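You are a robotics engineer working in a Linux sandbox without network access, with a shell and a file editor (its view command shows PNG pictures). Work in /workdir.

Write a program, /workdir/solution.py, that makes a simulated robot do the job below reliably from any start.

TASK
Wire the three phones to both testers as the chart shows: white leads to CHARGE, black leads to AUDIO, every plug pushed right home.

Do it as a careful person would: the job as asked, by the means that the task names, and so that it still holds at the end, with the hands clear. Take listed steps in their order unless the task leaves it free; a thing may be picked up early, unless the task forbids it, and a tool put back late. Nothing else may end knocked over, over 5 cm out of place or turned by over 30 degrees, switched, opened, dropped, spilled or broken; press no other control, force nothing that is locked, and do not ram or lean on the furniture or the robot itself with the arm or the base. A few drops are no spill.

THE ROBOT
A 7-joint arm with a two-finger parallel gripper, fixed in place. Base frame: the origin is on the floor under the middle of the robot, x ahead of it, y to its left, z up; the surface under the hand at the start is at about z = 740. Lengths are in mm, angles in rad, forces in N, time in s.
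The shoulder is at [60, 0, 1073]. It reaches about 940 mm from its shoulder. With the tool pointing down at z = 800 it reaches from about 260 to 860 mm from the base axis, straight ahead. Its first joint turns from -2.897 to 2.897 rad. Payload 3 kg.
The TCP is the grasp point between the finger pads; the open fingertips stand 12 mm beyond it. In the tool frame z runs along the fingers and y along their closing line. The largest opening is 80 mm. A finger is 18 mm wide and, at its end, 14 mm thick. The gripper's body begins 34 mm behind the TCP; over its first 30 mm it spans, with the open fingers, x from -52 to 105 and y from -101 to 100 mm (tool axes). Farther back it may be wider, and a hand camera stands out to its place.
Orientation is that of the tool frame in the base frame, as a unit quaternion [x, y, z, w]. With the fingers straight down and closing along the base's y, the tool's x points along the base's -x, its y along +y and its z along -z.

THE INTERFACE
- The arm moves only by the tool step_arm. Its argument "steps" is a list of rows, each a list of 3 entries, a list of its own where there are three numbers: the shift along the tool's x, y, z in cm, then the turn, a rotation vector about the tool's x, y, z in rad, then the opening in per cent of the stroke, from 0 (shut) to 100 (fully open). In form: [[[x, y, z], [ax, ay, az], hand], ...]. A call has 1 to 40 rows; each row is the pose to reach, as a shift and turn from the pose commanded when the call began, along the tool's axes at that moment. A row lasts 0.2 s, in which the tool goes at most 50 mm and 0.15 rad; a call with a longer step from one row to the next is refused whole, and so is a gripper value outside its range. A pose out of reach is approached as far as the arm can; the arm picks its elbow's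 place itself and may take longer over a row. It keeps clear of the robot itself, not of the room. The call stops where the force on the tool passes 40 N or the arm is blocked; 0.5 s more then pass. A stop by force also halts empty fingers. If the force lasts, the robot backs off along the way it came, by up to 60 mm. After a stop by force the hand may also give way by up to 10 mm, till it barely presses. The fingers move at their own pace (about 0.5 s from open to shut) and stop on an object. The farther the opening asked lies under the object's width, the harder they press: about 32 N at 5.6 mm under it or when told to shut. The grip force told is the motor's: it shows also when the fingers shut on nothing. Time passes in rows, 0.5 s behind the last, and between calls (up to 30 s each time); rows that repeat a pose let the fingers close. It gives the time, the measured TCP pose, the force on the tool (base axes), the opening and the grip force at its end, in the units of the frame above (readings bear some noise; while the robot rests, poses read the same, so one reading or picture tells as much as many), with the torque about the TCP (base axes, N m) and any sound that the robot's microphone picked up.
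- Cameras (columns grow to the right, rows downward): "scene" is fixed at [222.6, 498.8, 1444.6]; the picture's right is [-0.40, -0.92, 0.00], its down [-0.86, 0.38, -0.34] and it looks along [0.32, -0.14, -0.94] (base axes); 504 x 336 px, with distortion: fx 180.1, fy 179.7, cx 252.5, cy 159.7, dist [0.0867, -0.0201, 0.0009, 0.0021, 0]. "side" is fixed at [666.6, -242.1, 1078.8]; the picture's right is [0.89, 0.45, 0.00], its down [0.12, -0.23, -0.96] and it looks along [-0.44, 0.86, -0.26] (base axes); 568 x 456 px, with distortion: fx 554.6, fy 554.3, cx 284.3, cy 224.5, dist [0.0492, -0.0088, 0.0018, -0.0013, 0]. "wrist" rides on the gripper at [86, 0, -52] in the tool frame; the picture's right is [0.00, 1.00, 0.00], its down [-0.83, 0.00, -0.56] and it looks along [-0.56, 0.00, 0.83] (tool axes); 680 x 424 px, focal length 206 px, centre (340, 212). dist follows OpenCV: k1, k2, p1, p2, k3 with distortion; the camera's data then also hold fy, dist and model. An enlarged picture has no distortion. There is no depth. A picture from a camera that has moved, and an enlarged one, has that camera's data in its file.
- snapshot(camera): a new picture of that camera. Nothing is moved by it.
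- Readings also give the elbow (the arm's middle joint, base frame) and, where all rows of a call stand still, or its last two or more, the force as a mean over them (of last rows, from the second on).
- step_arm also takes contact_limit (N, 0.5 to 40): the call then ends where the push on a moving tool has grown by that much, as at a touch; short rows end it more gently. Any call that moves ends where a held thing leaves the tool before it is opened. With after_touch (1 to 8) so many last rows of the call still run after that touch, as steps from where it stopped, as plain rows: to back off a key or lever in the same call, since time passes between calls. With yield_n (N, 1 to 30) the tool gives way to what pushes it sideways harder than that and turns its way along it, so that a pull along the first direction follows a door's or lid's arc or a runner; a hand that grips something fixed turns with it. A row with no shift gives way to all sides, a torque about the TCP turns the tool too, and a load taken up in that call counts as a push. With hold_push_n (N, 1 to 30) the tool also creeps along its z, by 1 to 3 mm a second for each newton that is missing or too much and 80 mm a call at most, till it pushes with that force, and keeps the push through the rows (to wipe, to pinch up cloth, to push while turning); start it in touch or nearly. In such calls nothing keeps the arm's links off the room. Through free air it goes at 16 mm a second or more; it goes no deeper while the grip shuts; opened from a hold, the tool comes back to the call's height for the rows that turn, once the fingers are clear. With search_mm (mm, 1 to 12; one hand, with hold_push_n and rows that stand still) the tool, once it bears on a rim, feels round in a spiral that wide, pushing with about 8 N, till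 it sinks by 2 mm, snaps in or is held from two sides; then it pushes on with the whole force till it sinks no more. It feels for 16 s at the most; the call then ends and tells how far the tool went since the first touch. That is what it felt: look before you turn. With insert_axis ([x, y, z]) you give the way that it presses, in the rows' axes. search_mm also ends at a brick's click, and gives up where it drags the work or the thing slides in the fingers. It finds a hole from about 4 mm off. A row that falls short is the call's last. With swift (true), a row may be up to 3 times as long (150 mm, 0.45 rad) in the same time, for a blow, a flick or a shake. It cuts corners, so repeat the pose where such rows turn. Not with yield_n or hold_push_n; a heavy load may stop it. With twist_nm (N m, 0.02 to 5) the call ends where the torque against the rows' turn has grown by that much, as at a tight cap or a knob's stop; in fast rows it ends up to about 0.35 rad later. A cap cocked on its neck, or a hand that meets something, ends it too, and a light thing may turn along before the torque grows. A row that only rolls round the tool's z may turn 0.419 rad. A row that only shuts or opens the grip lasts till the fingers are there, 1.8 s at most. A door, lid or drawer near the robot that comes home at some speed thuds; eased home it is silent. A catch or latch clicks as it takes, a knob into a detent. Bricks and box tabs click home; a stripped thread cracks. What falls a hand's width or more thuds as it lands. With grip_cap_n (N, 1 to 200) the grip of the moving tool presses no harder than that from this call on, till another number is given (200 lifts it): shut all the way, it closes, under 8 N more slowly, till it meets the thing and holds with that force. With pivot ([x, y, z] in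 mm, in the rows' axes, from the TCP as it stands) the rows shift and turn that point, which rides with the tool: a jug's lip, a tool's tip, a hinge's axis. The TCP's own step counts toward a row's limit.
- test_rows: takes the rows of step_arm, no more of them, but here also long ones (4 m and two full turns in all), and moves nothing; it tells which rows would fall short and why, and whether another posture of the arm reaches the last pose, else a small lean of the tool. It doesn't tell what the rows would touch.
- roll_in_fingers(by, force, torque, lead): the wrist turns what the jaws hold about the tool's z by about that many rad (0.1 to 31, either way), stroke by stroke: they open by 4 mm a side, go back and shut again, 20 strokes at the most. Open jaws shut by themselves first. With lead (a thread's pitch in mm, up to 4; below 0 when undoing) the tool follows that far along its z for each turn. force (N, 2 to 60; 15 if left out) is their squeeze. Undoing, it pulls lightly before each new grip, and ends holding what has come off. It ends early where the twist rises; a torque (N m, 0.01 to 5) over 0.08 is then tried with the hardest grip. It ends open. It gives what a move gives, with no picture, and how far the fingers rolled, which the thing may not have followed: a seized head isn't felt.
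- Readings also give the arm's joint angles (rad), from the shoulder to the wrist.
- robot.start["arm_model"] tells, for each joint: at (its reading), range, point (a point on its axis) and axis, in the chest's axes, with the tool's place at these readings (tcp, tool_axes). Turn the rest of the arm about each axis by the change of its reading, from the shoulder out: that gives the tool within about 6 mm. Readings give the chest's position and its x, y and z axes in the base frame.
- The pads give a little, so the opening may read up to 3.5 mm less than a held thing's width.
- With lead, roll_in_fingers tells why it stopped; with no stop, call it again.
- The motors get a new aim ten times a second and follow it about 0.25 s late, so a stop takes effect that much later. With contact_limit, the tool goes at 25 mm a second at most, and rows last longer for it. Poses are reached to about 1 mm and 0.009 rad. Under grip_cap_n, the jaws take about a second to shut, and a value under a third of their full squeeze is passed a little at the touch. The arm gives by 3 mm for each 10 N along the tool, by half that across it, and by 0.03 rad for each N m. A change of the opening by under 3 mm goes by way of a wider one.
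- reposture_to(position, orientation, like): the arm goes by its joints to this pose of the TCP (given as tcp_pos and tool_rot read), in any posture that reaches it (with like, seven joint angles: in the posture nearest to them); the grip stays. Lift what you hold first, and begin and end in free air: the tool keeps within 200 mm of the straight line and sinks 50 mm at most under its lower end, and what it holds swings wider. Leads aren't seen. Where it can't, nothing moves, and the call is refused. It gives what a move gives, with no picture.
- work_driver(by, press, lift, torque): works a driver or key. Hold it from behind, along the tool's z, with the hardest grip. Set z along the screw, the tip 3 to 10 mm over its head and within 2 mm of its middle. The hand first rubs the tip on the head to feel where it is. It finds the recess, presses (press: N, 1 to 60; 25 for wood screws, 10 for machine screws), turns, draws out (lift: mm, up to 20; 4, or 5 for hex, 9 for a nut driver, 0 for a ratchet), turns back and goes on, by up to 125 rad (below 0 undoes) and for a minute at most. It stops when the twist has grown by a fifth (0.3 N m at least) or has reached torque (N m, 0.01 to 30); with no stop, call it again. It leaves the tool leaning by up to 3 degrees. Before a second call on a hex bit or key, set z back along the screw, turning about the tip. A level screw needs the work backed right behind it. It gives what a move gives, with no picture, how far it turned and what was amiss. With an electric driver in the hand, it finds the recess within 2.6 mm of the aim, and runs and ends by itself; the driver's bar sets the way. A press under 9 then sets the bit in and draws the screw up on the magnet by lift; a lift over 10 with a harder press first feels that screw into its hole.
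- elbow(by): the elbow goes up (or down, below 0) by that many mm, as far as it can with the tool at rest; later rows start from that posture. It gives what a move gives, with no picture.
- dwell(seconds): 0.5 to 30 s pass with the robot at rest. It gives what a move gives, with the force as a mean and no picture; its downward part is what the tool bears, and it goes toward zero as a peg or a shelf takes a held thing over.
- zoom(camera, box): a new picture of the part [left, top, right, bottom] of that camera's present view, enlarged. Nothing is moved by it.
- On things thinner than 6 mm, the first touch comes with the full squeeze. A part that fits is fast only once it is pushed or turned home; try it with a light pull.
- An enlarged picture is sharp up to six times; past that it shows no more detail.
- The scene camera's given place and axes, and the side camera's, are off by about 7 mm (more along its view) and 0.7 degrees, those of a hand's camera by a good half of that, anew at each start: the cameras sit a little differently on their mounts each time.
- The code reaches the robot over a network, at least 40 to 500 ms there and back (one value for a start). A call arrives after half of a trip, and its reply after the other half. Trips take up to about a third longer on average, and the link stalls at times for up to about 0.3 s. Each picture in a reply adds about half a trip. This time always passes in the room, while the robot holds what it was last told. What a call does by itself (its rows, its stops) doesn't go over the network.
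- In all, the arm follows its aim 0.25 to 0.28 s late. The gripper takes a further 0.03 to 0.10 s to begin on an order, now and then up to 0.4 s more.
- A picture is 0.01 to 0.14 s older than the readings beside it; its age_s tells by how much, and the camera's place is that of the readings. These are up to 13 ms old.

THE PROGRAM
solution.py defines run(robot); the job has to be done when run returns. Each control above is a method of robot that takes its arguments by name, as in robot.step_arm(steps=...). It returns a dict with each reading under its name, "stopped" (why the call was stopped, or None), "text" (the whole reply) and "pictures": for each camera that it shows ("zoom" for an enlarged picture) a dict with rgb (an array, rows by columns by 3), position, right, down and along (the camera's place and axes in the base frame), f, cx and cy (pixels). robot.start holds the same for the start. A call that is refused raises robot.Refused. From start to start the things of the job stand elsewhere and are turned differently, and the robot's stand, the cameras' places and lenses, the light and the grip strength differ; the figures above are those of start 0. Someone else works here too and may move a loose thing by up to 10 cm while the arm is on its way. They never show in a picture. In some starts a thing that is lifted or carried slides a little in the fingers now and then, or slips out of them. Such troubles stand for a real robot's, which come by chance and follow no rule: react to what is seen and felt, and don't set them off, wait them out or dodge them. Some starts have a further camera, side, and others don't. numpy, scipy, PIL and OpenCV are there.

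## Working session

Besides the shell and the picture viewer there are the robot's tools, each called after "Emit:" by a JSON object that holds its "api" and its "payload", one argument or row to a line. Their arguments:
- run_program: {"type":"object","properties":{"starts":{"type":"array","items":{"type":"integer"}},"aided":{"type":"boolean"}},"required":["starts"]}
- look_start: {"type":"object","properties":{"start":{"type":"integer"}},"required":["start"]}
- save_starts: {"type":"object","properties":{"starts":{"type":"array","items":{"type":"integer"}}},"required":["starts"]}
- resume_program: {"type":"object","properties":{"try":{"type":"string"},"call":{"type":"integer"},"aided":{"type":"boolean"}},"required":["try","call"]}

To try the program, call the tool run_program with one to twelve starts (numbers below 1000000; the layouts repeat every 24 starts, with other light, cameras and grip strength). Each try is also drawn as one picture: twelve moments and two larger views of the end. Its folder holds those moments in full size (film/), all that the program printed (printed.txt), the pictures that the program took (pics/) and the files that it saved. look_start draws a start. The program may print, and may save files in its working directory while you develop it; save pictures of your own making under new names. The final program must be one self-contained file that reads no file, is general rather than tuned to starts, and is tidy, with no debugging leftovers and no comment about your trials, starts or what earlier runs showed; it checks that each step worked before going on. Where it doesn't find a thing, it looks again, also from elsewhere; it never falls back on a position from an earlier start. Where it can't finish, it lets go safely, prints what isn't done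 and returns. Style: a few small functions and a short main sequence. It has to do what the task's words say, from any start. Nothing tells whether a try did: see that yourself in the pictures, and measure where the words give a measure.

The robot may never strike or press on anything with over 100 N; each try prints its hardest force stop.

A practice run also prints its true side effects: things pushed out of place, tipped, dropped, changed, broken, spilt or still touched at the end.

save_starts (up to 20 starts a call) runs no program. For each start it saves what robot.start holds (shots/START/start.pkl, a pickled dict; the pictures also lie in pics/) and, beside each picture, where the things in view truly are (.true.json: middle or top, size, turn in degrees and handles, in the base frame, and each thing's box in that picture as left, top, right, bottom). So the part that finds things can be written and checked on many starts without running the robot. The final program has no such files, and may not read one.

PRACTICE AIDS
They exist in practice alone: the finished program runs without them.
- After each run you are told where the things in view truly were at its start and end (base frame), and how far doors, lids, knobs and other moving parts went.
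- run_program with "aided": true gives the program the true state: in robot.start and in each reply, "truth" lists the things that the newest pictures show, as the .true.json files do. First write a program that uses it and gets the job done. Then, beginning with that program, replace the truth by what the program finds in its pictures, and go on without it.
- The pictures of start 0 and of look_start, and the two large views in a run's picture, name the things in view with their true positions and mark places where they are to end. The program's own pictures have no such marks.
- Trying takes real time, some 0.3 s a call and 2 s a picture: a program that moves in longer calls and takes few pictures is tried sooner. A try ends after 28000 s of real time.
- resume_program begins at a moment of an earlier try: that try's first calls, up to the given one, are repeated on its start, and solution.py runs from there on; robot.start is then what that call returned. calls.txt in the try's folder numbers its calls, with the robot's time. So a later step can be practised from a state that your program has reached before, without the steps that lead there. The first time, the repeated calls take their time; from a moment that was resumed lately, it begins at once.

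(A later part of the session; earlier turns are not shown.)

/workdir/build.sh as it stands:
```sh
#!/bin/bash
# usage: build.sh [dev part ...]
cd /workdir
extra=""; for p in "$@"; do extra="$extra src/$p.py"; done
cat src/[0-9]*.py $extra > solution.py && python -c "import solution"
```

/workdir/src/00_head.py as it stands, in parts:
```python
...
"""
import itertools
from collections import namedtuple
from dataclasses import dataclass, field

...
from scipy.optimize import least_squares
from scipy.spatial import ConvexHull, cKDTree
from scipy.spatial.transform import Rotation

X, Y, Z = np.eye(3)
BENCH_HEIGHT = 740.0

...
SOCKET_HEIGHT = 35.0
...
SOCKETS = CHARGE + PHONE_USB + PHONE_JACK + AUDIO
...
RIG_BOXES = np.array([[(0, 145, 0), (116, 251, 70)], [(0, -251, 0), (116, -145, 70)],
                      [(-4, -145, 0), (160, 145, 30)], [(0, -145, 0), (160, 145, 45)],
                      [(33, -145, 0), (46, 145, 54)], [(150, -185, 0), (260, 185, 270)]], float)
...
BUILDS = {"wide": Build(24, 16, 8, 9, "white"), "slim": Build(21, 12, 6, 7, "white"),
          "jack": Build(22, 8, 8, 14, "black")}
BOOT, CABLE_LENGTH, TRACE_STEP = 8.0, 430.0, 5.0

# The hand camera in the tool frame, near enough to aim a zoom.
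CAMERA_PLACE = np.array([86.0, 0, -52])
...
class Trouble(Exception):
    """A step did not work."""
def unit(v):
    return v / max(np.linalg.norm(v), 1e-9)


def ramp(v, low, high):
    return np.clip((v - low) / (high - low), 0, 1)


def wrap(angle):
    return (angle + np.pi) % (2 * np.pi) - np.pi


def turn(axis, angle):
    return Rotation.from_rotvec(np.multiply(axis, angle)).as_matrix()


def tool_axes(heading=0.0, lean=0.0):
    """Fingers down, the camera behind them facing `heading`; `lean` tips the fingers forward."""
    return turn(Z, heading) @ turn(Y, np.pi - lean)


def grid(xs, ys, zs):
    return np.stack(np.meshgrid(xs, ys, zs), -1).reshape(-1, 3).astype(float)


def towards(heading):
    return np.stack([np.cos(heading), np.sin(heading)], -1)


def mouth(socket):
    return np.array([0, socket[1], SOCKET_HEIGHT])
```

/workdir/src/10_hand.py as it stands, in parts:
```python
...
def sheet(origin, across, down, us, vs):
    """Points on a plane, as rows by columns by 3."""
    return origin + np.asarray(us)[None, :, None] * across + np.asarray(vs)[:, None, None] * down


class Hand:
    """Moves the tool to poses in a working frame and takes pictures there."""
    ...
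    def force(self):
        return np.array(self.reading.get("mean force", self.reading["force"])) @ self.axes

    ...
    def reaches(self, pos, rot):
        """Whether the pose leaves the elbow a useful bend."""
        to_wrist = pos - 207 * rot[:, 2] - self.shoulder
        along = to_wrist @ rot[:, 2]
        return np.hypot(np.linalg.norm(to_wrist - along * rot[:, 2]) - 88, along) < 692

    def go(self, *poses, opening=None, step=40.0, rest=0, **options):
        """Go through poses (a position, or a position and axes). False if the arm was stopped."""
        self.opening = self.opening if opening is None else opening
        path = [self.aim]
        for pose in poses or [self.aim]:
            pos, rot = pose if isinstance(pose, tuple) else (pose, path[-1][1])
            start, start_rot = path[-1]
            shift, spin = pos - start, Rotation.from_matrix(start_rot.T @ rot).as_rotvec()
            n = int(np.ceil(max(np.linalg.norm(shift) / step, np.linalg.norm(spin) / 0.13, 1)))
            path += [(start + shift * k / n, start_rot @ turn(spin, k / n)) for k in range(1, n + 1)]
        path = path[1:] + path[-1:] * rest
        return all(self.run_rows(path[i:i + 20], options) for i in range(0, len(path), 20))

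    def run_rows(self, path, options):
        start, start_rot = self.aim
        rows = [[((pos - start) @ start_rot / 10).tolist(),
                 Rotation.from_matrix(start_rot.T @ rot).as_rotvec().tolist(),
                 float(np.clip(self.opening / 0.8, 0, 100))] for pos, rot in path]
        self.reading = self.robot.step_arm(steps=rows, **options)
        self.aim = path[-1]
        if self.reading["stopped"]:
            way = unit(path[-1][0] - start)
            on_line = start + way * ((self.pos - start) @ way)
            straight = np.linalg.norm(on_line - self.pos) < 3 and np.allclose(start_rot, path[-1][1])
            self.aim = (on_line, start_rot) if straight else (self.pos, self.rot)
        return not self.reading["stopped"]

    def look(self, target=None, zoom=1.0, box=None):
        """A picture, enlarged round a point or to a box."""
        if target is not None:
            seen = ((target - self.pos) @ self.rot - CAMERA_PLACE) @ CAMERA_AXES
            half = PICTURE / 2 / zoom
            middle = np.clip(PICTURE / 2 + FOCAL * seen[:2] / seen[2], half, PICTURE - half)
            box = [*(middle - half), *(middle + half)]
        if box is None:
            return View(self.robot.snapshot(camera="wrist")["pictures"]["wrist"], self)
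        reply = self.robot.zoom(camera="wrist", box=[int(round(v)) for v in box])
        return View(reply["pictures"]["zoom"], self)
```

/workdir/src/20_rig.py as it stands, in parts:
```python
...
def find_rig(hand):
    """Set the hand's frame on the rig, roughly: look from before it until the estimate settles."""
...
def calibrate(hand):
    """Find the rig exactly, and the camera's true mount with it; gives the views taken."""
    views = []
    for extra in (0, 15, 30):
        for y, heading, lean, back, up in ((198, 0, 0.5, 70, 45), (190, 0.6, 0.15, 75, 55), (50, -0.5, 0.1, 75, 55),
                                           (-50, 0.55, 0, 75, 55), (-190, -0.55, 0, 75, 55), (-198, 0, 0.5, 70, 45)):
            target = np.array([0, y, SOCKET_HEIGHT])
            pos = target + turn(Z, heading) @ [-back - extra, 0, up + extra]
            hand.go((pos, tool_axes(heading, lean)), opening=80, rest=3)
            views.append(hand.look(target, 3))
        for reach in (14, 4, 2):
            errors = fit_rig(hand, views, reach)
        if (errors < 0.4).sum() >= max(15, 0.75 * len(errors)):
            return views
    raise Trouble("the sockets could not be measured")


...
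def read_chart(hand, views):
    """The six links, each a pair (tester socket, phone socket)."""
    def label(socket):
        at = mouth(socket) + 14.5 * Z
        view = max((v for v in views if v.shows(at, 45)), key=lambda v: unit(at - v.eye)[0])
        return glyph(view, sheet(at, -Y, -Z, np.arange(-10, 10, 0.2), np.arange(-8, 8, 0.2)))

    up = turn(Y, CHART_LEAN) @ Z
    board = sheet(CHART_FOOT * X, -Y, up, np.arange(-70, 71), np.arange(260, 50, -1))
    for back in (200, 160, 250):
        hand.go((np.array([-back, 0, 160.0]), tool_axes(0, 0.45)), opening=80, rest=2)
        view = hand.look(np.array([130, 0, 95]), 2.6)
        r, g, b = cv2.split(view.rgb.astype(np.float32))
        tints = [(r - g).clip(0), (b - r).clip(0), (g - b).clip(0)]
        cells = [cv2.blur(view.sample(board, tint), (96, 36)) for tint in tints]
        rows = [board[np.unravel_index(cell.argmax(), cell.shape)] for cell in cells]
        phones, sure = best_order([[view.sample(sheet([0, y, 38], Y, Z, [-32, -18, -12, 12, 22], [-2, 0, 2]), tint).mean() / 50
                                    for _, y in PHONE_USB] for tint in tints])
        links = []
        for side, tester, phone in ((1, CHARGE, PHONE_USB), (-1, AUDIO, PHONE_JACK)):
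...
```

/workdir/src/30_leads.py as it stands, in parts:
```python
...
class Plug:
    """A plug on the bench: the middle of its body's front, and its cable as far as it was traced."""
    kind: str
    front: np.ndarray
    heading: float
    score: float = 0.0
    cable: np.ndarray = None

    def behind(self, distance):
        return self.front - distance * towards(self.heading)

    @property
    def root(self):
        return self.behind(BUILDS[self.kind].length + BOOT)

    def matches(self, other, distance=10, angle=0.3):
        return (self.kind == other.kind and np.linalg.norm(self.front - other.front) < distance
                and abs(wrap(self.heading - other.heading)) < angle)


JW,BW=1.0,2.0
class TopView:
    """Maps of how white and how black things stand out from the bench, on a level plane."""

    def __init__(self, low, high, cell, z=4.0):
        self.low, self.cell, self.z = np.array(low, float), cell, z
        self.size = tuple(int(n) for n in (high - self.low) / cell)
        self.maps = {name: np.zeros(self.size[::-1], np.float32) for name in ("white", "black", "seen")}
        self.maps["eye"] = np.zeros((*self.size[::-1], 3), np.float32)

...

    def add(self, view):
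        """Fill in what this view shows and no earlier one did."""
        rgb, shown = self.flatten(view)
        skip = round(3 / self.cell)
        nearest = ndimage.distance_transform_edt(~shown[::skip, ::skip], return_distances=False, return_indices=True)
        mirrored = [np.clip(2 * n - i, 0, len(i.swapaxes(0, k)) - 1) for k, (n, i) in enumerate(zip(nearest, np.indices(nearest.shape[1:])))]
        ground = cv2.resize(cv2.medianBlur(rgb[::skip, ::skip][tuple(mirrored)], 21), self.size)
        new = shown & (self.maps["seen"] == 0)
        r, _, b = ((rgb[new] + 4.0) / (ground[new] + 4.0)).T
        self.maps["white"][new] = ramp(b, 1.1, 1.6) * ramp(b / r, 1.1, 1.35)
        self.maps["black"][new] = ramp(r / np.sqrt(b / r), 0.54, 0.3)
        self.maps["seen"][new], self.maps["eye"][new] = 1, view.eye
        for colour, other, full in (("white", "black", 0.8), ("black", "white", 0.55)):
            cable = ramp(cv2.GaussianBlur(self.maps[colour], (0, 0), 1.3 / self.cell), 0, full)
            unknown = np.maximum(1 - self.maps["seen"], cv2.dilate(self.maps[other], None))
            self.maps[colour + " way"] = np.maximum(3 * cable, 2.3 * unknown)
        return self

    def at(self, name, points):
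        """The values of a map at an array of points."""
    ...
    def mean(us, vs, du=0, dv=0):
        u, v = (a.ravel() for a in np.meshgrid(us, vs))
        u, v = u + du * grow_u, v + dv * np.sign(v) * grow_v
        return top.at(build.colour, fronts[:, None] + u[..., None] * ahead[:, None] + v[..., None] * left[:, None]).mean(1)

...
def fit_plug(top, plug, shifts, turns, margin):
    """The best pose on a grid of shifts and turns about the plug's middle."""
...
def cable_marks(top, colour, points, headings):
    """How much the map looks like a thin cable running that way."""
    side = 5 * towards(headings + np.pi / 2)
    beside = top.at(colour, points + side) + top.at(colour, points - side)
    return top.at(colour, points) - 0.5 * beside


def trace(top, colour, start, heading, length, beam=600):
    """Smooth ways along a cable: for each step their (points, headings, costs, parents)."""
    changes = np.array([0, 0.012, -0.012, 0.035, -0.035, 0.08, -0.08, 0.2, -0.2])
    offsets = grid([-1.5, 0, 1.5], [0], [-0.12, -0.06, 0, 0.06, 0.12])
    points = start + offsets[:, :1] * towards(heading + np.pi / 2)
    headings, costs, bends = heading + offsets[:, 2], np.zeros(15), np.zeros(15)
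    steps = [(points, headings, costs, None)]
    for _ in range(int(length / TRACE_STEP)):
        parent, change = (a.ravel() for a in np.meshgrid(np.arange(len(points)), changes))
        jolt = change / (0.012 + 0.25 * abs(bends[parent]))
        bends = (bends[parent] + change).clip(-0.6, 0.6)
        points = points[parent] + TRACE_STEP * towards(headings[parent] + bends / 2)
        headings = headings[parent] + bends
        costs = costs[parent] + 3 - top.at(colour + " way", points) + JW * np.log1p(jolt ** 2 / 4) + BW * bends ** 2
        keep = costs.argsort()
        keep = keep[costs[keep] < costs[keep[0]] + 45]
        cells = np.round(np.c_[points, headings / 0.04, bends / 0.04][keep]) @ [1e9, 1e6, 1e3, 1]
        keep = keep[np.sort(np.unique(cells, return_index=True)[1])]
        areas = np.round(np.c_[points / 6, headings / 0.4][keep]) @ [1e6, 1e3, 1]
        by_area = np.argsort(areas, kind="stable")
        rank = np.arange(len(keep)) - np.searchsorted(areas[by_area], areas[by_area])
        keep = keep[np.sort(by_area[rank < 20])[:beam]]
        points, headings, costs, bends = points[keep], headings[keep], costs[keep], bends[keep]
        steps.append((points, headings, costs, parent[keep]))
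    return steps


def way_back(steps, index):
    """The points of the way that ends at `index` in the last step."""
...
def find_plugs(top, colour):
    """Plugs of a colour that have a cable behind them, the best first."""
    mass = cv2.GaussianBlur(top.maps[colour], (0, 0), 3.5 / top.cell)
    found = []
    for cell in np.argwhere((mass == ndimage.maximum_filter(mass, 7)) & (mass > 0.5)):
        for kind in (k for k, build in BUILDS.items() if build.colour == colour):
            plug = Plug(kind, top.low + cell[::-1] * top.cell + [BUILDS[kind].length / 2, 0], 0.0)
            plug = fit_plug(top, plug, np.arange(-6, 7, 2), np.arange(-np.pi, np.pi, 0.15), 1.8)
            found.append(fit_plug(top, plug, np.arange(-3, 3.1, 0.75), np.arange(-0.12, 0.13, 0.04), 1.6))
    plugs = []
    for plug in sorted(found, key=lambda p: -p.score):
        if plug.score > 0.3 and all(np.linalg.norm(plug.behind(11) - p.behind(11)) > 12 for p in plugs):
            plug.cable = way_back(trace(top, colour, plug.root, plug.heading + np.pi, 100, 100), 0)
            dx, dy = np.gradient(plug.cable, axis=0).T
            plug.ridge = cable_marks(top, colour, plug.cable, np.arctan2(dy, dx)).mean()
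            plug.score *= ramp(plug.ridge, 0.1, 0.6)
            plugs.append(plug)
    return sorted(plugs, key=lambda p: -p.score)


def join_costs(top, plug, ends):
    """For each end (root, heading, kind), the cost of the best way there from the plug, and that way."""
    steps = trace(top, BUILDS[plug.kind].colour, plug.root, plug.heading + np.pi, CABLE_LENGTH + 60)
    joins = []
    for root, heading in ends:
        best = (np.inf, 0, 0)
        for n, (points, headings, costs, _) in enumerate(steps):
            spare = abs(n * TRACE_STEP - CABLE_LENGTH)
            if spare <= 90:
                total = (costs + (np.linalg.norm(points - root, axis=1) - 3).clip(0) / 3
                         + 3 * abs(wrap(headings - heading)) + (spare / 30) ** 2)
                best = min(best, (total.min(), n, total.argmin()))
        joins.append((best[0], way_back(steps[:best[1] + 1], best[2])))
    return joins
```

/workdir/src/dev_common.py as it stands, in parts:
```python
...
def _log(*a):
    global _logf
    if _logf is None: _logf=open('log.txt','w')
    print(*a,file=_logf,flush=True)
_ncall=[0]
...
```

View /workdir/tmp/a.png

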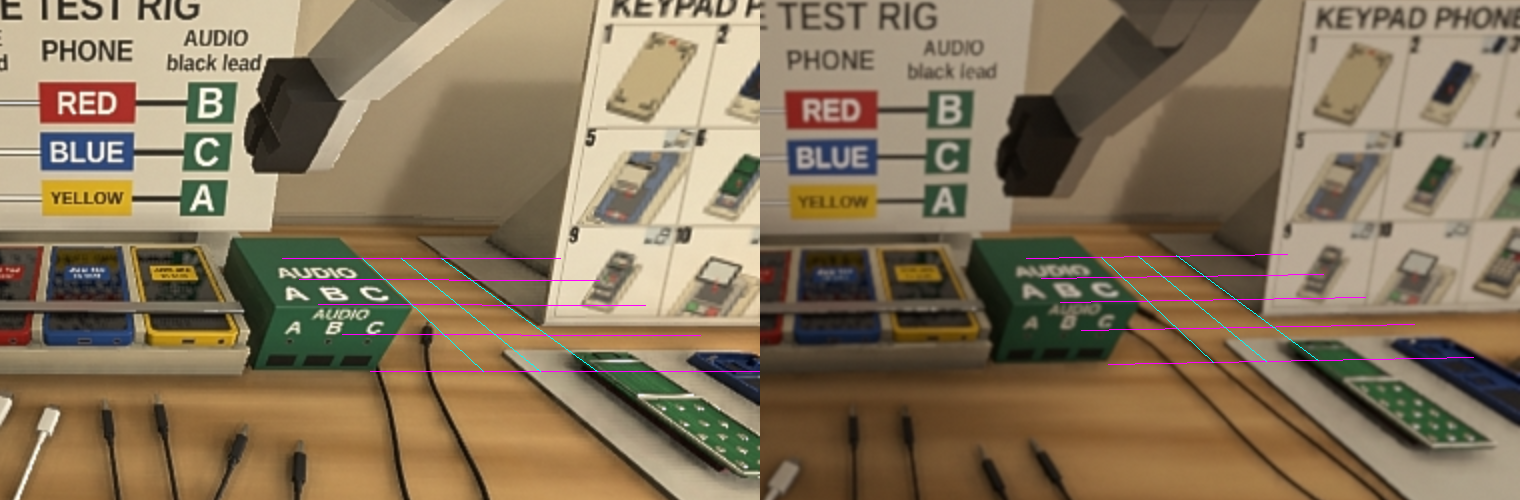

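```bash
cd /workdir; python - <<'E'
s=open('src/00_head.py').read()
s=s.replace('''# The hand camera in''','''# The hand's outline in the tool frame, and the room it keeps out of besides the rig.
HAND_BOXES = [((-22, -102, -64), (22, 102, -34)), ((-53, -17, -70), (-20, 17, -38)),
              ((66, -18, -70), (106, 18, -32)), ((-9, -30, -34), (9, 30, 12))]
OFF_LIMITS = np.array([[(50, 430, 0), (400, 900, 400)], [(50, -900, 0), (400, -430, 400)]], float)
FINGERTIP, FINGER_THICKNESS = 12.5, 14.0
GRIP_BACK, GRIP_PLAY = 14.0, 3.5

# The hand camera in''')
s=s.replace('from dataclasses import dataclass, field','from dataclasses import dataclass').replace('from scipy.spatial import ConvexHull, cKDTree\n','')
s=s.replace('''def mouth(socket):''','''def lifted(point, z):
    return np.array([point[0], point[1], z], float)


def mouth(socket):''')
open('src/00_head.py','w').write(s)

s=open('src/10_hand.py').read()
s=s.replace('''    def go(self, *poses''','''    def can(self, pos, rot):
        """Whether the pose is in reach and clear of the rig."""
        outline = np.vstack([grid(*(np.linspace(a, b, 2 + int((b - a) / 25)) for a, b in zip(*box))) for box in HAND_BOXES])
        points, boxes = (pos + outline @ rot.T)[:, None], np.vstack([RIG_BOXES, OFF_LIMITS])
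        return self.reaches(pos, rot) and not ((points > boxes[:, 0] - 5) & (points < boxes[:, 1] + 5)).all(-1).any()

    def go(self, *poses''')
old=s[s.index('        if self.reading["stopped"]:\n            way'):s.index('    def look(')]
new='''        if self.reading["stopped"] or np.linalg.norm(self.aim[0] - self.pos) > 10:
            way = unit(path[-1][0] - start)
            on_line = start + way * ((self.pos - start) @ way)
            straight = np.linalg.norm(on_line - self.pos) < 3 and np.allclose(start_rot, path[-1][1], atol=0.01)
            self.aim = (on_line, start_rot) if straight else (self.pos, self.rot)
            return False
        return True

    def move(self, *poses, **options):
        """Like go, through free air, where a stop is a fault."""
        if not self.go(*poses, **options):
            raise Trouble(f"the arm fell short ({self.reading['stopped']})")

    def settle(self, pos, rot, within=0.5):
        """Take out what is left of the arm's error at a pose."""
        for _ in range(4):
            if np.linalg.norm(pos - self.pos) < within and np.allclose(rot, self.rot, atol=0.012):
                break
            self.aim = self.pos, self.rot
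            self.move((pos, rot), rest=2)

    def rise(self, height):
        if self.aim[0][2] < height:
            self.go(lifted(self.aim[0], height))

    def travel(self, pos, rot, opening):
        """Go to a pose high in the air, by the joints if the straight way fails or twists the arm."""
        self.rise(100)
        arrived = self.go((pos, rot), opening=opening, rest=2)
        joints = self.reading["joint angles"]
        if arrived and max(abs(joints[2]), abs(joints[4])) < 1.3:
            return
        self.rise(200)
        place, axes = self.origin + self.axes @ pos, self.axes @ rot
        bearing = np.arctan2(place[1], place[0])
        like = [bearing, 0.2, 0, 2.2, 0, 0.8, wrap(bearing - np.arctan2(-axes[0, 1], axes[1, 1]))]
        try:
            self.reading = self.robot.reposture_to(position=place.tolist(), like=[float(a) for a in like],
                                                   orientation=Rotation.from_matrix(axes).as_quat().tolist())
        except self.robot.Refused:
            pass
        self.aim = self.pos, self.rot
        self.move((pos, rot), rest=2)

'''
s=s.replace(old,new)
open('src/10_hand.py','w').write(s)

s=open('src/20_rig.py').read()
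s=s.replace('''        for y, heading, lean, back, up in ((198, 0, 0.5, 70, 45), (190, 0.6, 0.15, 75, 55), (50, -0.5, 0.1, 75, 55),
                                           (-50, 0.55, 0, 75, 55), (-190, -0.55, 0, 75, 55), (-198, 0, 0.5, 70, 45)):''','''        for y, heading, lean, back, up in ((198, 0, 0.3, 70, 50), (190, 0.6, 0.1, 75, 55), (50, -0.5, -0.1, 65, 70),
                                           (-50, 0.55, -0.15, 65, 70), (-190, -0.55, 0, 75, 55), (-198, 0, 0.25, 70, 50)):''')
s=s.replace('''    for back in (200, 160, 250):
        hand.go((np.array([-back, 0, 160.0]), tool_axes(0, 0.45)), opening=80, rest=2)
''','''    for back, height in ((160, 230), (190, 210), (130, 260)):
        hand.travel(np.array([-back, 0.0, height]), tool_axes(0, 0.25), 80)
''').replace("hand.look(np.array([130, 0, 95]), 2.6)","hand.look(np.array([130, 0, 95]), 2.4)")
open('src/20_rig.py','w').write(s)

s=open('src/30_leads.py').read()
s=s.replace('JW,BW=1.0,2.0\n','').replace('JW * np.log1p','np.log1p').replace('BW * bends','2 * bends').replace('("white", "black", 0.8), ("black", "white", 0.55)','("white", "black", 0.65), ("black", "white", 0.55)')
s=s.replace('''    def add(self, view):
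        """Fill in what this view shows and no earlier one did."""''','''    def add(self, view, replace=False):
        """Fill in what this view shows; what earlier ones showed stays, unless it is to be replaced."""''').replace('new = shown & (self.maps["seen"] == 0)','new = shown & (replace | (self.maps["seen"] == 0))')
s=s.replace('''        for colour, other, full in (("white", "black", 0.65), ("black", "white", 0.55)):''','''        self.maps["taken"] = np.float32(np.maximum(self.maps["white"], self.maps["black"]) > 0.6)
        for colour, other, full in (("white", "black", 0.65), ("black", "white", 0.55)):''')
old=s[s.index('def join_costs'):]
new='''def join_costs(top, plug, ends):
    """For each end (its root and heading on the map), how poorly a cable leads there from the plug."""
    steps = trace(top, BUILDS[plug.kind].colour, plug.root, plug.heading + np.pi, CABLE_LENGTH + 70)
    return [min((costs + (np.linalg.norm(points - root, axis=1) - 3).clip(0) / 2 + 5 * abs(wrap(headings - heading))).min()
                + ((n * TRACE_STEP - CABLE_LENGTH) / 25) ** 2
                for n, (points, headings, costs, _) in enumerate(steps) if n * TRACE_STEP > CABLE_LENGTH - 90)
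            for root, heading in ends]


def clutter(top, point, heading, half_width):
    """The area of things (mm²) where the fingers come down beside something that wide."""
    across = np.arange(half_width + 3, half_width + GRIP_PLAY + FINGER_THICKNESS + 1)
    u, v = np.meshgrid(np.arange(-10, 11), np.r_[across, -across])
    return top.at("taken", point + u[..., None] * towards(heading) + v[..., None] * towards(heading + np.pi / 2)).sum()


'''
s=s.replace(old,new)
s=s.replace('''            plug.ridge = cable_marks(top, colour, plug.cable, np.arctan2(dy, dx)).mean()
            plug.score *= ramp(plug.ridge, 0.1, 0.6)
''','''            plug.score *= ramp(cable_marks(top, colour, plug.cable, np.arctan2(dy, dx)).mean(), 0.1, 0.6)
''')
s=s.replace('''    @property
    def root(self):''','''    @property
    def grip(self):
        return self.behind(GRIP_BACK)

    @property
    def root(self):''')
old=s[s.index('    def matches('):s.index('class TopView')]
new='''    def moved(self, other):
        """How far this pose is from another's, in mm."""
        return np.linalg.norm(self.front - other.front) + 30 * abs(wrap(self.heading - other.heading))


'''
s=s.replace(old,new)
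open('src/30_leads.py','w').write(s)
E
cat > src/40_plan.py <<'E'
# ---------------------------------------------------------------- which plug goes where

def camera_pose(eye, lean):
    rot = tool_axes(0, lean)
    return np.array(eye, float) - rot @ CAMERA_PLACE, rot


def look_down(hand, point, height, zoom, back=0.0):
    """A picture of a point from as nearly above it as the arm can get."""
    for lean, slope in ((-0.25, 0), (0, 0.28), (0.15, 0.45), (0.3, 0.7), (0.3, 1.1)):
        pose = camera_pose(point + [-back - slope * height, 0, height], lean)
        if hand.can(*pose):
            break
    hand.travel(*pose, opening=0)
    return hand.look(point, zoom)


def loose_plugs(top, seated):
    """The plugs found on the bench, by how many they fall short of those due, and whether there are too many."""
    found = find_plugs(top, "white") + find_plugs(top, "black")
    plugs, missing, extra = [], 0, False
    for kind in BUILDS:
        due = sum(s[0] == kind and s not in seated for s in SOCKETS)
        likely = [p for p in found if p.kind == kind and p.score > 0.45]
        plugs += likely[:due]
        missing += due - len(likely[:due])
        extra |= any(p.score > 0.7 for p in likely[due:])
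    return plugs, missing, extra


def survey(hand, seated, y=0.0):
    """A map of the bench and the plugs on it; the testers' sides are looked at when plugs are missing."""
    top = TopView((-400, -430), (150, 430), 1.0)
    hand.travel(*camera_pose((-200, y, 305), -0.27), opening=0)
    for box in ((60, 140, 350, 321), (330, 140, 620, 321), (215, 0, 465, 156), (0, 0, 250, 156), (430, 0, 680, 156)):
        top.add(hand.look(box=box))
    plugs, missing, extra = loose_plugs(top, seated)
    for side, colour in ((-1, "black"), (1, "white")):
        due = sum(BUILDS[s[0]].colour == colour and s not in seated for s in SOCKETS)
        if missing and sum(BUILDS[p.kind].colour == colour for p in plugs) < due or missing and y:
            hand.travel(*camera_pose((-200, side * 270, 280), 0.2), opening=0)
            top.add(hand.look(np.array([10, side * 290, 0]), 3), replace=True)
            plugs, missing, extra = loose_plugs(top, seated)
    return top, plugs, extra


def pairings(ends):
    """All ways to pair the ends off, also leaving some over."""
    if len(ends) < 2:
        yield []
        return
    yield from pairings(ends[1:])
    for k in range(1, len(ends)):
        yield from ([(ends[0], ends[k])] + rest for rest in pairings(ends[1:k] + ends[k + 1:]))


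def kind_of(end):
    return end.kind if isinstance(end, Plug) else end[0]


def memory_cost(pair, known):
    """How far the two ends are from having been one lead at the last look."""
    def change(now, before):
        if isinstance(now, Plug) and isinstance(before, Plug) and now.kind == before.kind:
            return min(now.moved(before) / 4, 16)
        return 0 if now == before else 20
    return min((change(pair[0], a) + change(pair[1], b) for lead in known for a, b in (lead, lead[::-1])), default=20)


def fold_cost(a, b):
    """How unlike two plugs lie to those of a folded lead: side by side, the same way round."""
    if not isinstance(b, Plug):
        return 10
    apart, ahead = b.front - a.front, unit(towards(a.heading) + towards(b.heading))
    return min((abs(np.linalg.norm(apart) - 42) + abs(apart @ ahead)) / 5 + 10 * abs(wrap(a.heading - b.heading)), 16)


def pair_up(top, plugs, sockets, known):
    """The leads, each a loose plug and its other end: a loose plug, or the socket that it is in."""
    def on_map(end):
        if isinstance(end, Plug):
            return end.root, end.heading
        root, eye = mouth(end) - (BUILDS[end[0]].length + BOOT) * X, top.at("eye", np.array([[-100.0, 0]]))[0]
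        return (eye + (root - eye) * (eye[2] - top.z) / (eye[2] - root[2]))[:2], 0.0

    leads = []
    for colour, kinds in (("white", {"wide", "slim"}), ("black", {"jack"})):
        ends = [end for end in plugs + sockets if kind_of(end) in kinds]
        costs = {}
        for k, a in enumerate(ends):
            mates = [b for b in ends[k + 1:] if {kind_of(a), kind_of(b)} == kinds]
            if mates and isinstance(a, Plug):
                for b, cost in zip(mates, join_costs(top, a, [on_map(b) for b in mates])):
                    costs[a, b] = min(0.6 * cost, 22) + min(memory_cost((a, b), known), 20) + fold_cost(a, b) - 52
        leads += min(pairings(ends), key=lambda pairs: sum(costs.get(pair, np.inf) for pair in pairs))
    return leads


def covers(way, plug):
    """How much a cable along these points would hinder a grip on the plug."""
    return ramp(np.linalg.norm(way - plug.grip, axis=1).min(), 40, 18)


def plugged_way(first, second):
    """Roughly where a lead will lie between two sockets."""
    t = np.linspace(0, 1, 50)[:, None]
    depth = 4 / 3 * np.sqrt(max(CABLE_LENGTH ** 2 - 1.3 * (first[1] - second[1]) ** 2, 0)) / 2
    return np.c_[-32 - 3 * depth * t * (1 - t), first[1] + (second[1] - first[1]) * t * t * (3 - 2 * t)]


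def first_move(top, lead, link, failures):
    """(cost, plug, socket): the better way to begin a link with a lead that lies loose."""
    moves = []
    for (a, b), (first, second) in itertools.product((lead, lead[::-1]), (link, link[::-1])):
        if a.kind == first[0]:
            sweep = np.linspace((-70, first[1]), (a.behind(230) + b.behind(230)) / 2, 30)
            cost = (covers(sweep, b) + (abs(a.front[1] - first[1]) + abs(b.front[1] - second[1])) / 400
                    + 0.5 * ramp(clutter(top, a.grip, a.heading, BUILDS[a.kind].width / 2 + 2), 10, 40)
                    + sum(0.5 for plug in failures if plug.moved(a) < 15))
            moves.append((cost, a, first))
    return min(moves, key=lambda move: move[0], default=(np.inf, None, None))


def next_move(top, leads, links, seated, failures):
    """The plug to take next and its socket: a begun link first, else so that cables cover few loose plugs."""
    for plug, end in leads:
        if not isinstance(end, Plug):
            return plug, next(s for link in links if end in link for s in link if s != end)
    links = [link for link in links if not seated.intersection(link)]
    moves = {(lead, link): first_move(top, lead, link, failures) for lead in leads for link in links}
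    moves = {key: move for key, move in moves.items() if move[1]}
    hinder = {(link, lead): sum(covers(plugged_way(*link), plug) for plug in lead) for lead in leads for link in links}
    buried = {lead: sum(ramp(clutter(top, p.grip, p.heading, BUILDS[p.kind].width / 2 + 2), 10, 40) for p in lead)
              for lead in leads}

    @functools.cache
    def best(leads, links):
        options = [(move[0] + sum(hinder[link, other] for other in leads - {lead}) + 0.3 * buried[lead] * len(leads)
                    + best(leads - {lead}, links - {link})[0], move[1:])
                   for (lead, link), move in moves.items() if lead in leads and link in links]
        return min(options, key=lambda option: option[0], default=(0, None))

    move = best(frozenset(leads), frozenset(links))[1]
    if move is None:
        raise Trouble("no lead was found for the open links")
    return move


E
cat > src/50_work.py <<'E'
# ---------------------------------------------------------------- handling

def grip_pose(point, heading, lean=0.0):
    """The pose that has the fingers' ends on the bench, on either side of a point."""
    rot = tool_axes(heading, lean)
    return lifted(point, 3.5 + 7 * lean) - (FINGERTIP - 3.5) * rot[:, 2], rot


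def socket_pose(socket, lean):
    pos, rot = grip_pose((-GRIP_BACK, socket[1]), 0, lean)
    return pos + (SOCKET_HEIGHT - BUILDS[socket[0]].height / 2) * Z, rot


def least_lean(hand, point, heading, socket=None):
    """The least lean that lets the hand grip at a point and reach the socket, or None."""
    for lean in (0, 0.1, 0.2, 0.3):
        if (abs(heading) < 1.7 and hand.can(*grip_pose(point, heading, lean))
                and (socket is None or hand.reaches(*socket_pose(socket, lean)))):
            return lean
    return None


def pinch(hand, pos, rot, width):
    """Come down on something that lies on the bench and shut the fingers on it."""
    hand.move((lifted(pos, 70), rot), pos + 11 * Z, opening=width + 2 * GRIP_PLAY, rest=2)
    hand.settle(pos + 11 * Z, rot, 0.9)
    hand.go(pos - 1.5 * Z, step=4, contact_limit=3)
    if hand.pos[2] > pos[2] + 2.2:
        raise Trouble("the fingers came down on something")
    hand.go(hand.aim[0] + 0.3 * Z * hand.force[2].clip(1, 6), opening=0, rest=4)
    if not width - 3 < hand.gap < width + 0.3:
        raise Trouble(f"the fingers shut to {hand.gap} mm")


def let_go(hand):
    """Open a little and draw the fingers straight up."""
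    hand.go(opening=hand.gap + 7, rest=2)
    hand.rise(100)


def look_closer(hand, top, plug):
    """The plug's exact pose from a picture above it, which also renews the map there."""
    view = look_down(hand, lifted(plug.behind(55), top.z), 200, 2.4)
    top.add(view, replace=True)
    near = TopView(plug.front - 70, plug.front + 70, 0.35).add(view)
    colour, fits = BUILDS[plug.kind].colour, []
    for kind in (k for k, build in BUILDS.items() if build.colour == colour):
        fit = fit_plug(near, Plug(kind, plug.front, plug.heading), np.arange(-6, 6.1, 1), np.arange(-0.2, 0.21, 0.04), 1.4)
        fits.append(fit_plug(near, fit, np.arange(-1.5, 1.6, 0.25), np.arange(-0.06, 0.07, 0.015), 0.6))
    fit = max(fits, key=lambda f: f.score)
    if fit.kind != plug.kind or fit.score < 0.25:
        raise Trouble("the plug is not where it was")
    return fit


def drag(hand, top, plug):
    """Pinch the plug's cable and draw the plug to a place where it can be gripped."""
    cable = way_back(trace(top, BUILDS[plug.kind].colour, plug.root, plug.heading + np.pi, 220), 0)
    holds = []
    for k in range(3, len(cable) - 2):
        heading = np.arctan2(*(cable[k - 2] - cable[k + 2])[::-1])
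        heading = wrap(2 * heading) / 2
        lean = least_lean(hand, cable[k], heading)
        if lean is not None and cable[k][0] > BENCH_FRONT:
            holds.append((k + 20 * lean + min(clutter(top, cable[k], heading, 1), 60), k, heading, lean))
    if not holds:
        raise Trouble("the cable cannot be reached")
    _, k, heading, lean = min(holds)
    new_heading = np.clip(heading - plug.heading, -1.4, 1.4)
    spin, half_width = new_heading - heading, BUILDS[plug.kind].width / 2
    arm = turn(Z, spin)[:2, :2] @ (plug.grip - cable[k])
    own = Plug(plug.kind, plug.front, plug.heading, cable=cable[:k + 10])
    places = []
    for grip in grid(np.arange(-210, -74, 15), plug.grip[1] + np.arange(-150, 151, 10), [0])[:, :2]:
        hold, ahead = grip - arm, wrap(plug.heading + spin)
        if (abs(grip[1]) < 320 and hold[0] > BENCH_FRONT and np.linalg.norm(grip - plug.grip) > 25
                and hand.can(*grip_pose(hold, new_heading, lean)) and hand.can(*grip_pose(grip + [10, 0], ahead, 0.1))):
            crowd = clutter(top, grip, ahead, half_width + 8) + clutter(top, grip, ahead, -3)
            places.append((np.linalg.norm(grip - plug.grip) + 2 * min(crowd, 100), tuple(hold)))
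    if not places:
        raise Trouble("there is no room for the plug")
    start, rot = grip_pose(cable[k], heading, lean)
    end, end_rot = grip_pose(min(places)[1], new_heading, lean)
    pinch(hand, start, rot, CABLE_WIDTH)
    back = start + 0.7 * min(end[0] - start[0], 0) * X
    hand.move(back + 8 * Z, (end + 8 * Z, end_rot), end + Z, step=15)
    let_go(hand)


def push_home(hand, socket, front):
    """Push the held plug in until it stops; `front` is its body's front in the tool frame."""
    def standing_out():
        return -(hand.pos + hand.rot @ front)[0]

    tip = BUILDS[socket[0]].tip
    hand.go(hand.aim[0] + (standing_out() + 3) * X, step=2, contact_limit=5)
    if standing_out() > tip - 1.5:
        hand.go(hand.aim[0] - 1 * X)
        hand.go(rest=3, hold_push_n=10, search_mm=4, insert_axis=(X @ hand.aim[1]).tolist())
        hand.aim = hand.pos, hand.aim[1]
    for _ in range(2):
        if standing_out() < tip - 1.5 and -hand.force[0] < 14:
            hand.go(hand.aim[0] + (standing_out() + 7) * X, step=1.5, contact_limit=max(17 + hand.force[0], 3))
    return standing_out()


def plug_in(hand, plug, socket, lean):
    """Take the plug off the bench and push it home in its socket."""
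    build = BUILDS[plug.kind]
    pinch(hand, *grip_pose(plug.grip, plug.heading, lean), build.width)
    front = (lifted(plug.front, build.height / 2) - hand.pos) @ hand.rot * [1, 0, 1]
    rot, gap = tool_axes(0, lean), hand.gap
    ready = mouth(socket) - (build.tip + 3) * X - rot @ front
    above = ready + 20 * Z
    hand.move(lifted(hand.aim[0], above[2]), step=15)
    hand.move((above - 40 * X, rot), above, ready, step=20, rest=2)
    hand.settle(ready, rot)
    if abs(hand.gap - gap) > 1.5:
        raise Trouble("the plug slipped out")
    out = push_home(hand, socket, front)
    if out > 1.5:
        hand.move(hand.aim[0] - (build.tip + 6 - out) * X, step=4)
        hand.move(hand.aim[0] + 20 * Z, (above - 80 * X), lifted(above - 80 * X, FINGERTIP + 2), step=15)
        raise Trouble("the plug did not go in")
    hand.go(hand.aim[0] + 0.2 * min(hand.force[0] + 3, 0) * X)
    let_go(hand)


def seat_gap(hand, socket):
    """How far the plug in a socket stands out from home, or None if there is no plug."""
    build = BUILDS[socket[0]]
    view = look_down(hand, mouth(socket) - 30 * X, 170, 4)
    top = TopView((-100, socket[1] - 50), (0, socket[1] + 50), 0.25, SOCKET_HEIGHT).add(view)
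    xs, half = np.arange(-55, -12, 0.25), build.width / 2 + 1
    strip = top.at(build.colour, sheet(socket[1] * Y, X, Y, xs, np.arange(-half, half + 0.1, 0.25))[..., :2])
    widths = 0.25 * strip.sum(0)
    rear = -build.length - 0.3 * build.height * (-build.length - view.eye[0]) / (view.eye[2] - SOCKET_HEIGHT)
    gaps = np.arange(-2, build.tip + 1, 0.1)
    models = [np.interp(xs + gap - rear, [-BOOT - 0.3, -BOOT + 0.3, -0.4, 0.4], [CABLE_WIDTH, 4.4, 5.6, build.width])
              for gap in gaps]
    fits = [np.corrcoef(model, widths + 1e-6 * xs)[0, 1] for model in models]
    if max(fits) < 0.8 or widths[-20:].mean() < 0.5 * build.width:
        return None
    return gaps[np.argmax(fits)]


def push_again(hand, socket, gap):
    """Grip a plug that stands out of its socket and push it home."""
    build = BUILDS[socket[0]]
    lean = next((lean for lean in (0, 0.1, 0.2) if hand.reaches(*socket_pose(socket, lean))), 0.3)
    pos, rot = socket_pose(socket, lean)
    pos = pos - gap * X
    hand.move((pos + 60 * Z, rot), pos + 12 * Z, opening=build.width + 5, rest=2)
    hand.settle(pos + 12 * Z, rot)
    if not hand.go(pos, step=4, contact_limit=4):
        raise Trouble("the fingers came down on something")
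    hand.go(opening=0, rest=4)
    push_home(hand, socket, (mouth(socket) - gap * X - hand.pos) @ hand.rot)
    hand.go(hand.aim[0] + 0.2 * min(hand.force[0] + 3, 0) * X)
    let_go(hand)


def is_home(hand, socket):
    """Look whether the socket's plug is right home, and push it there if it stands out."""
    gap = seat_gap(hand, socket)
    if gap is not None and gap > 0.9:
        push_again(hand, socket, gap)
        gap = seat_gap(hand, socket)
    return gap is not None


E
cat > src/60_main.py <<'E'
# ---------------------------------------------------------------- the job

def wire(hand, links, seated):
    """Look, make one move, and look again, until every plug is home."""
    leads, failures, idle = [], [], 0
    for _ in range(60):
        if len(seated) == len(SOCKETS):
            seated -= {socket for socket in SOCKETS if not is_home(hand, socket)}
            if len(seated) == len(SOCKETS):
                return
        plug = None
        try:
            top, plugs, extra = survey(hand, seated, (0, -90, 90)[idle % 3])
            if extra:
                seated -= {socket for socket in seated if not is_home(hand, socket)}
                plugs = loose_plugs(top, seated)[0]
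            begun = [s for link in links for s in link if seated.intersection(link) == {s}]
            leads = pair_up(top, plugs, begun, leads)
            idle += 1
            plug, socket = next_move(top, leads, links, seated, failures)
            exact = look_closer(hand, top, plug)
            idle = 0
            lean = least_lean(hand, exact.grip, exact.heading, socket)
            crowded = clutter(top, exact.grip, exact.heading, BUILDS[plug.kind].width / 2) > 15
            if lean is None or crowded or sum(plug.moved(p) < 15 for p in failures) % 3 == 2:
                drag(hand, top, exact)
            else:
                plug_in(hand, exact, socket, lean)
                if is_home(hand, socket):
                    seated.add(socket)
                    leads = [tuple(socket if end is plug else end for end in lead) for lead in leads]
        except Trouble as trouble:
            print("Trying again:", trouble)
            failures += [plug] if plug else []
            let_go(hand)
    raise Trouble("too many tries")


def run(robot):
    hand, seated = Hand(robot), set()
    try:
        find_rig(hand)
        wire(hand, read_chart(hand, calibrate(hand)), seated)
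        print("All twelve plugs are home.")
    except Trouble as trouble:
        print(f"Not done: {trouble}. Sockets still empty: {[s for s in SOCKETS if s not in seated]}")
    hand.rise(200)
E
python - <<'E'
s=open('/workdir/src/00_head.py').read()
s=s.replace('import itertools','import functools\nimport itertools').replace('BOOT, CABLE_LENGTH, TRACE_STEP = 8.0, 430.0, 5.0','BOOT, CABLE_LENGTH, CABLE_WIDTH, TRACE_STEP = 8.0, 430.0, 3.3, 5.0').replace('BENCH_HEIGHT = 740.0','BENCH_HEIGHT, BENCH_FRONT = 740.0, -305.0')
open('/workdir/src/00_head.py','w').write(s)
E
cat > src/dev_log.py <<'E'

def _fmt(e): return f'{e.kind[0]}({e.front[0]:.0f},{e.front[1]:.0f},{np.degrees(e.heading):.0f}|{e.score*100:.0f})' if isinstance(e,Plug) else f'[{e[0][0]}{e[1]:.0f}]'
def _hook(name, after=None, before=None):
    f=globals()[name]
    def g(*a,**k):
        if before: before(*a,**k)
        t=_time.process_time()
        try: r=f(*a,**k)
        except Trouble as e: _log(f'!! {name}: {e}'); raise
        if after: after(r,_time.process_time()-t,*a,**k)
        return r
    globals()[name]=g
_H=[None]; _tag=['x']; _step=[0]
_look=Hand.look
def _look2(self,*a,**k):
    v=_look(self,*a,**k); _H[0]=self
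    _pk.dump(dict(picture={k: x for k, x in v.picture.items() if k != 'rgb'}, eye=v.eye, axes=v.axes, pos=self.pos, rot=self.rot, truth=_truth(self), rgb=cv2.imencode('.jpg',v.rgb,[1,97,cv2.IMWRITE_JPEG_SAMPLING_FACTOR,cv2.IMWRITE_JPEG_SAMPLING_FACTOR_444])[1]), open(f'v{_step[0]:02d}_{_ncall[0]:04d}_{_tag[0]}.pkl','wb'))
    return v
Hand.look=_look2
def _truth(h):
    out=[]
    for t in h.robot.truth or []:
        if 'plug' in t['name']:
            c=(np.array(t['centre'])-h.origin)@h.axes; out.append((t['name'].split()[0],c,wrap(np.radians(t['yaw']+90)-np.arctan2(h.axes[1,0],h.axes[0,0])),t['tilt']))
    return out
def _near_truth(h,p):
    T=_truth(h)
    if not T: return ''
    n,c,hd,tilt=min(T,key=lambda t:np.linalg.norm(t[1][:2]-p[:2])); f=c[:2]+{'wide':11.5,'slim':11,'black':8}[n]*towards(hd)
    return f' TRUE {n} front {np.round(f,1)} z{c[2]:.1f} h{np.degrees(hd):.0f} tilt{tilt}'
def _settag(t):
    def f(*a,**k): _tag[0]=t
    return f
def _sv(hand,seated,y=0):
    _tag[0]='survey'; _step[0]+=1; _log(f'===== step {_step[0]} seated',' '.join(_fmt(s) for s in seated),'y',y); _pk.dump((hand.origin,hand.axes,hand.mount,hand.shoulder,set(seated)),open(f'f{_step[0]:02d}.pkl','wb'))
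_hook('survey',before=_sv,after=lambda r,t,*a,**k:_log(f'** survey {t:.1f}s',' '.join(map(_fmt,r[1])),'extra' if r[2] else ''))
_hook('pair_up',after=lambda r,t,*a:_log(f'** leads {t:.1f}s',' '.join(_fmt(a)+'~'+_fmt(b) for a,b in r)))
_hook('next_move',after=lambda r,t,*a:_log(f'** move',_fmt(r[0]),'->',_fmt(r[1])))
_hook('look_closer',before=_settag('hover'),after=lambda r,t,h,top,p:_log('** exact',_fmt(r),np.round(r.front,1),'clutter',clutter(top,r.grip,r.heading,BUILDS[r.kind].width/2),_near_truth(h,r.grip)))
_hook('drag',before=lambda *a:(_log('** drag'),print(f'step {_step[0]}: drag',_fmt(a[2]))))
_hook('plug_in',before=lambda h,p,s,l:_log('** plug_in lean',l))
_hook('push_again',before=lambda h,s,g:print(f'step {_step[0]}: push again',s,round(g,1)))
def _pinched(r,t,h,pos,rot,w):
    _tag[0]='grip'; h.look(h.pos+h.rot@[0,0,9],6); _log('** gripped',_near_truth(h,h.pos))
_hook('pinch',after=_pinched)
def _pre(h,s,front):
    _tag[0]='held'; h.look(h.pos+h.rot@[0,0,9],6); _log('** ready: front at',np.round(h.pos+h.rot@front-[0,s[1],35],1),_near_truth(h,h.pos))
_hook('push_home',before=_pre,after=lambda r,t,*a:_log('** pushed, out',round(r,2)))
_hook('seat_gap',before=_settag('seat'),after=lambda r,t,h,s:_log('** seat',_fmt(s),r if r is None else round(r,2),_near_truth(h,mouth(s))))
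_hook('calibrate',after=lambda r,t,h:_log('** frame',h.origin,h.mount[:3],np.degrees(h.mount[3:]),h.shoulder))
_hook('read_chart',after=lambda r,t,*a:_log('** links',r))
_print=print
def print(*a,**k): _print(*(([f'step {_step[0]}:'] if str(a[0]).startswith('Try') else [])+list(a)),**k); _log('PRINT',*a)
E
./build.sh dev_common dev_log
```

```text
(no output)
```

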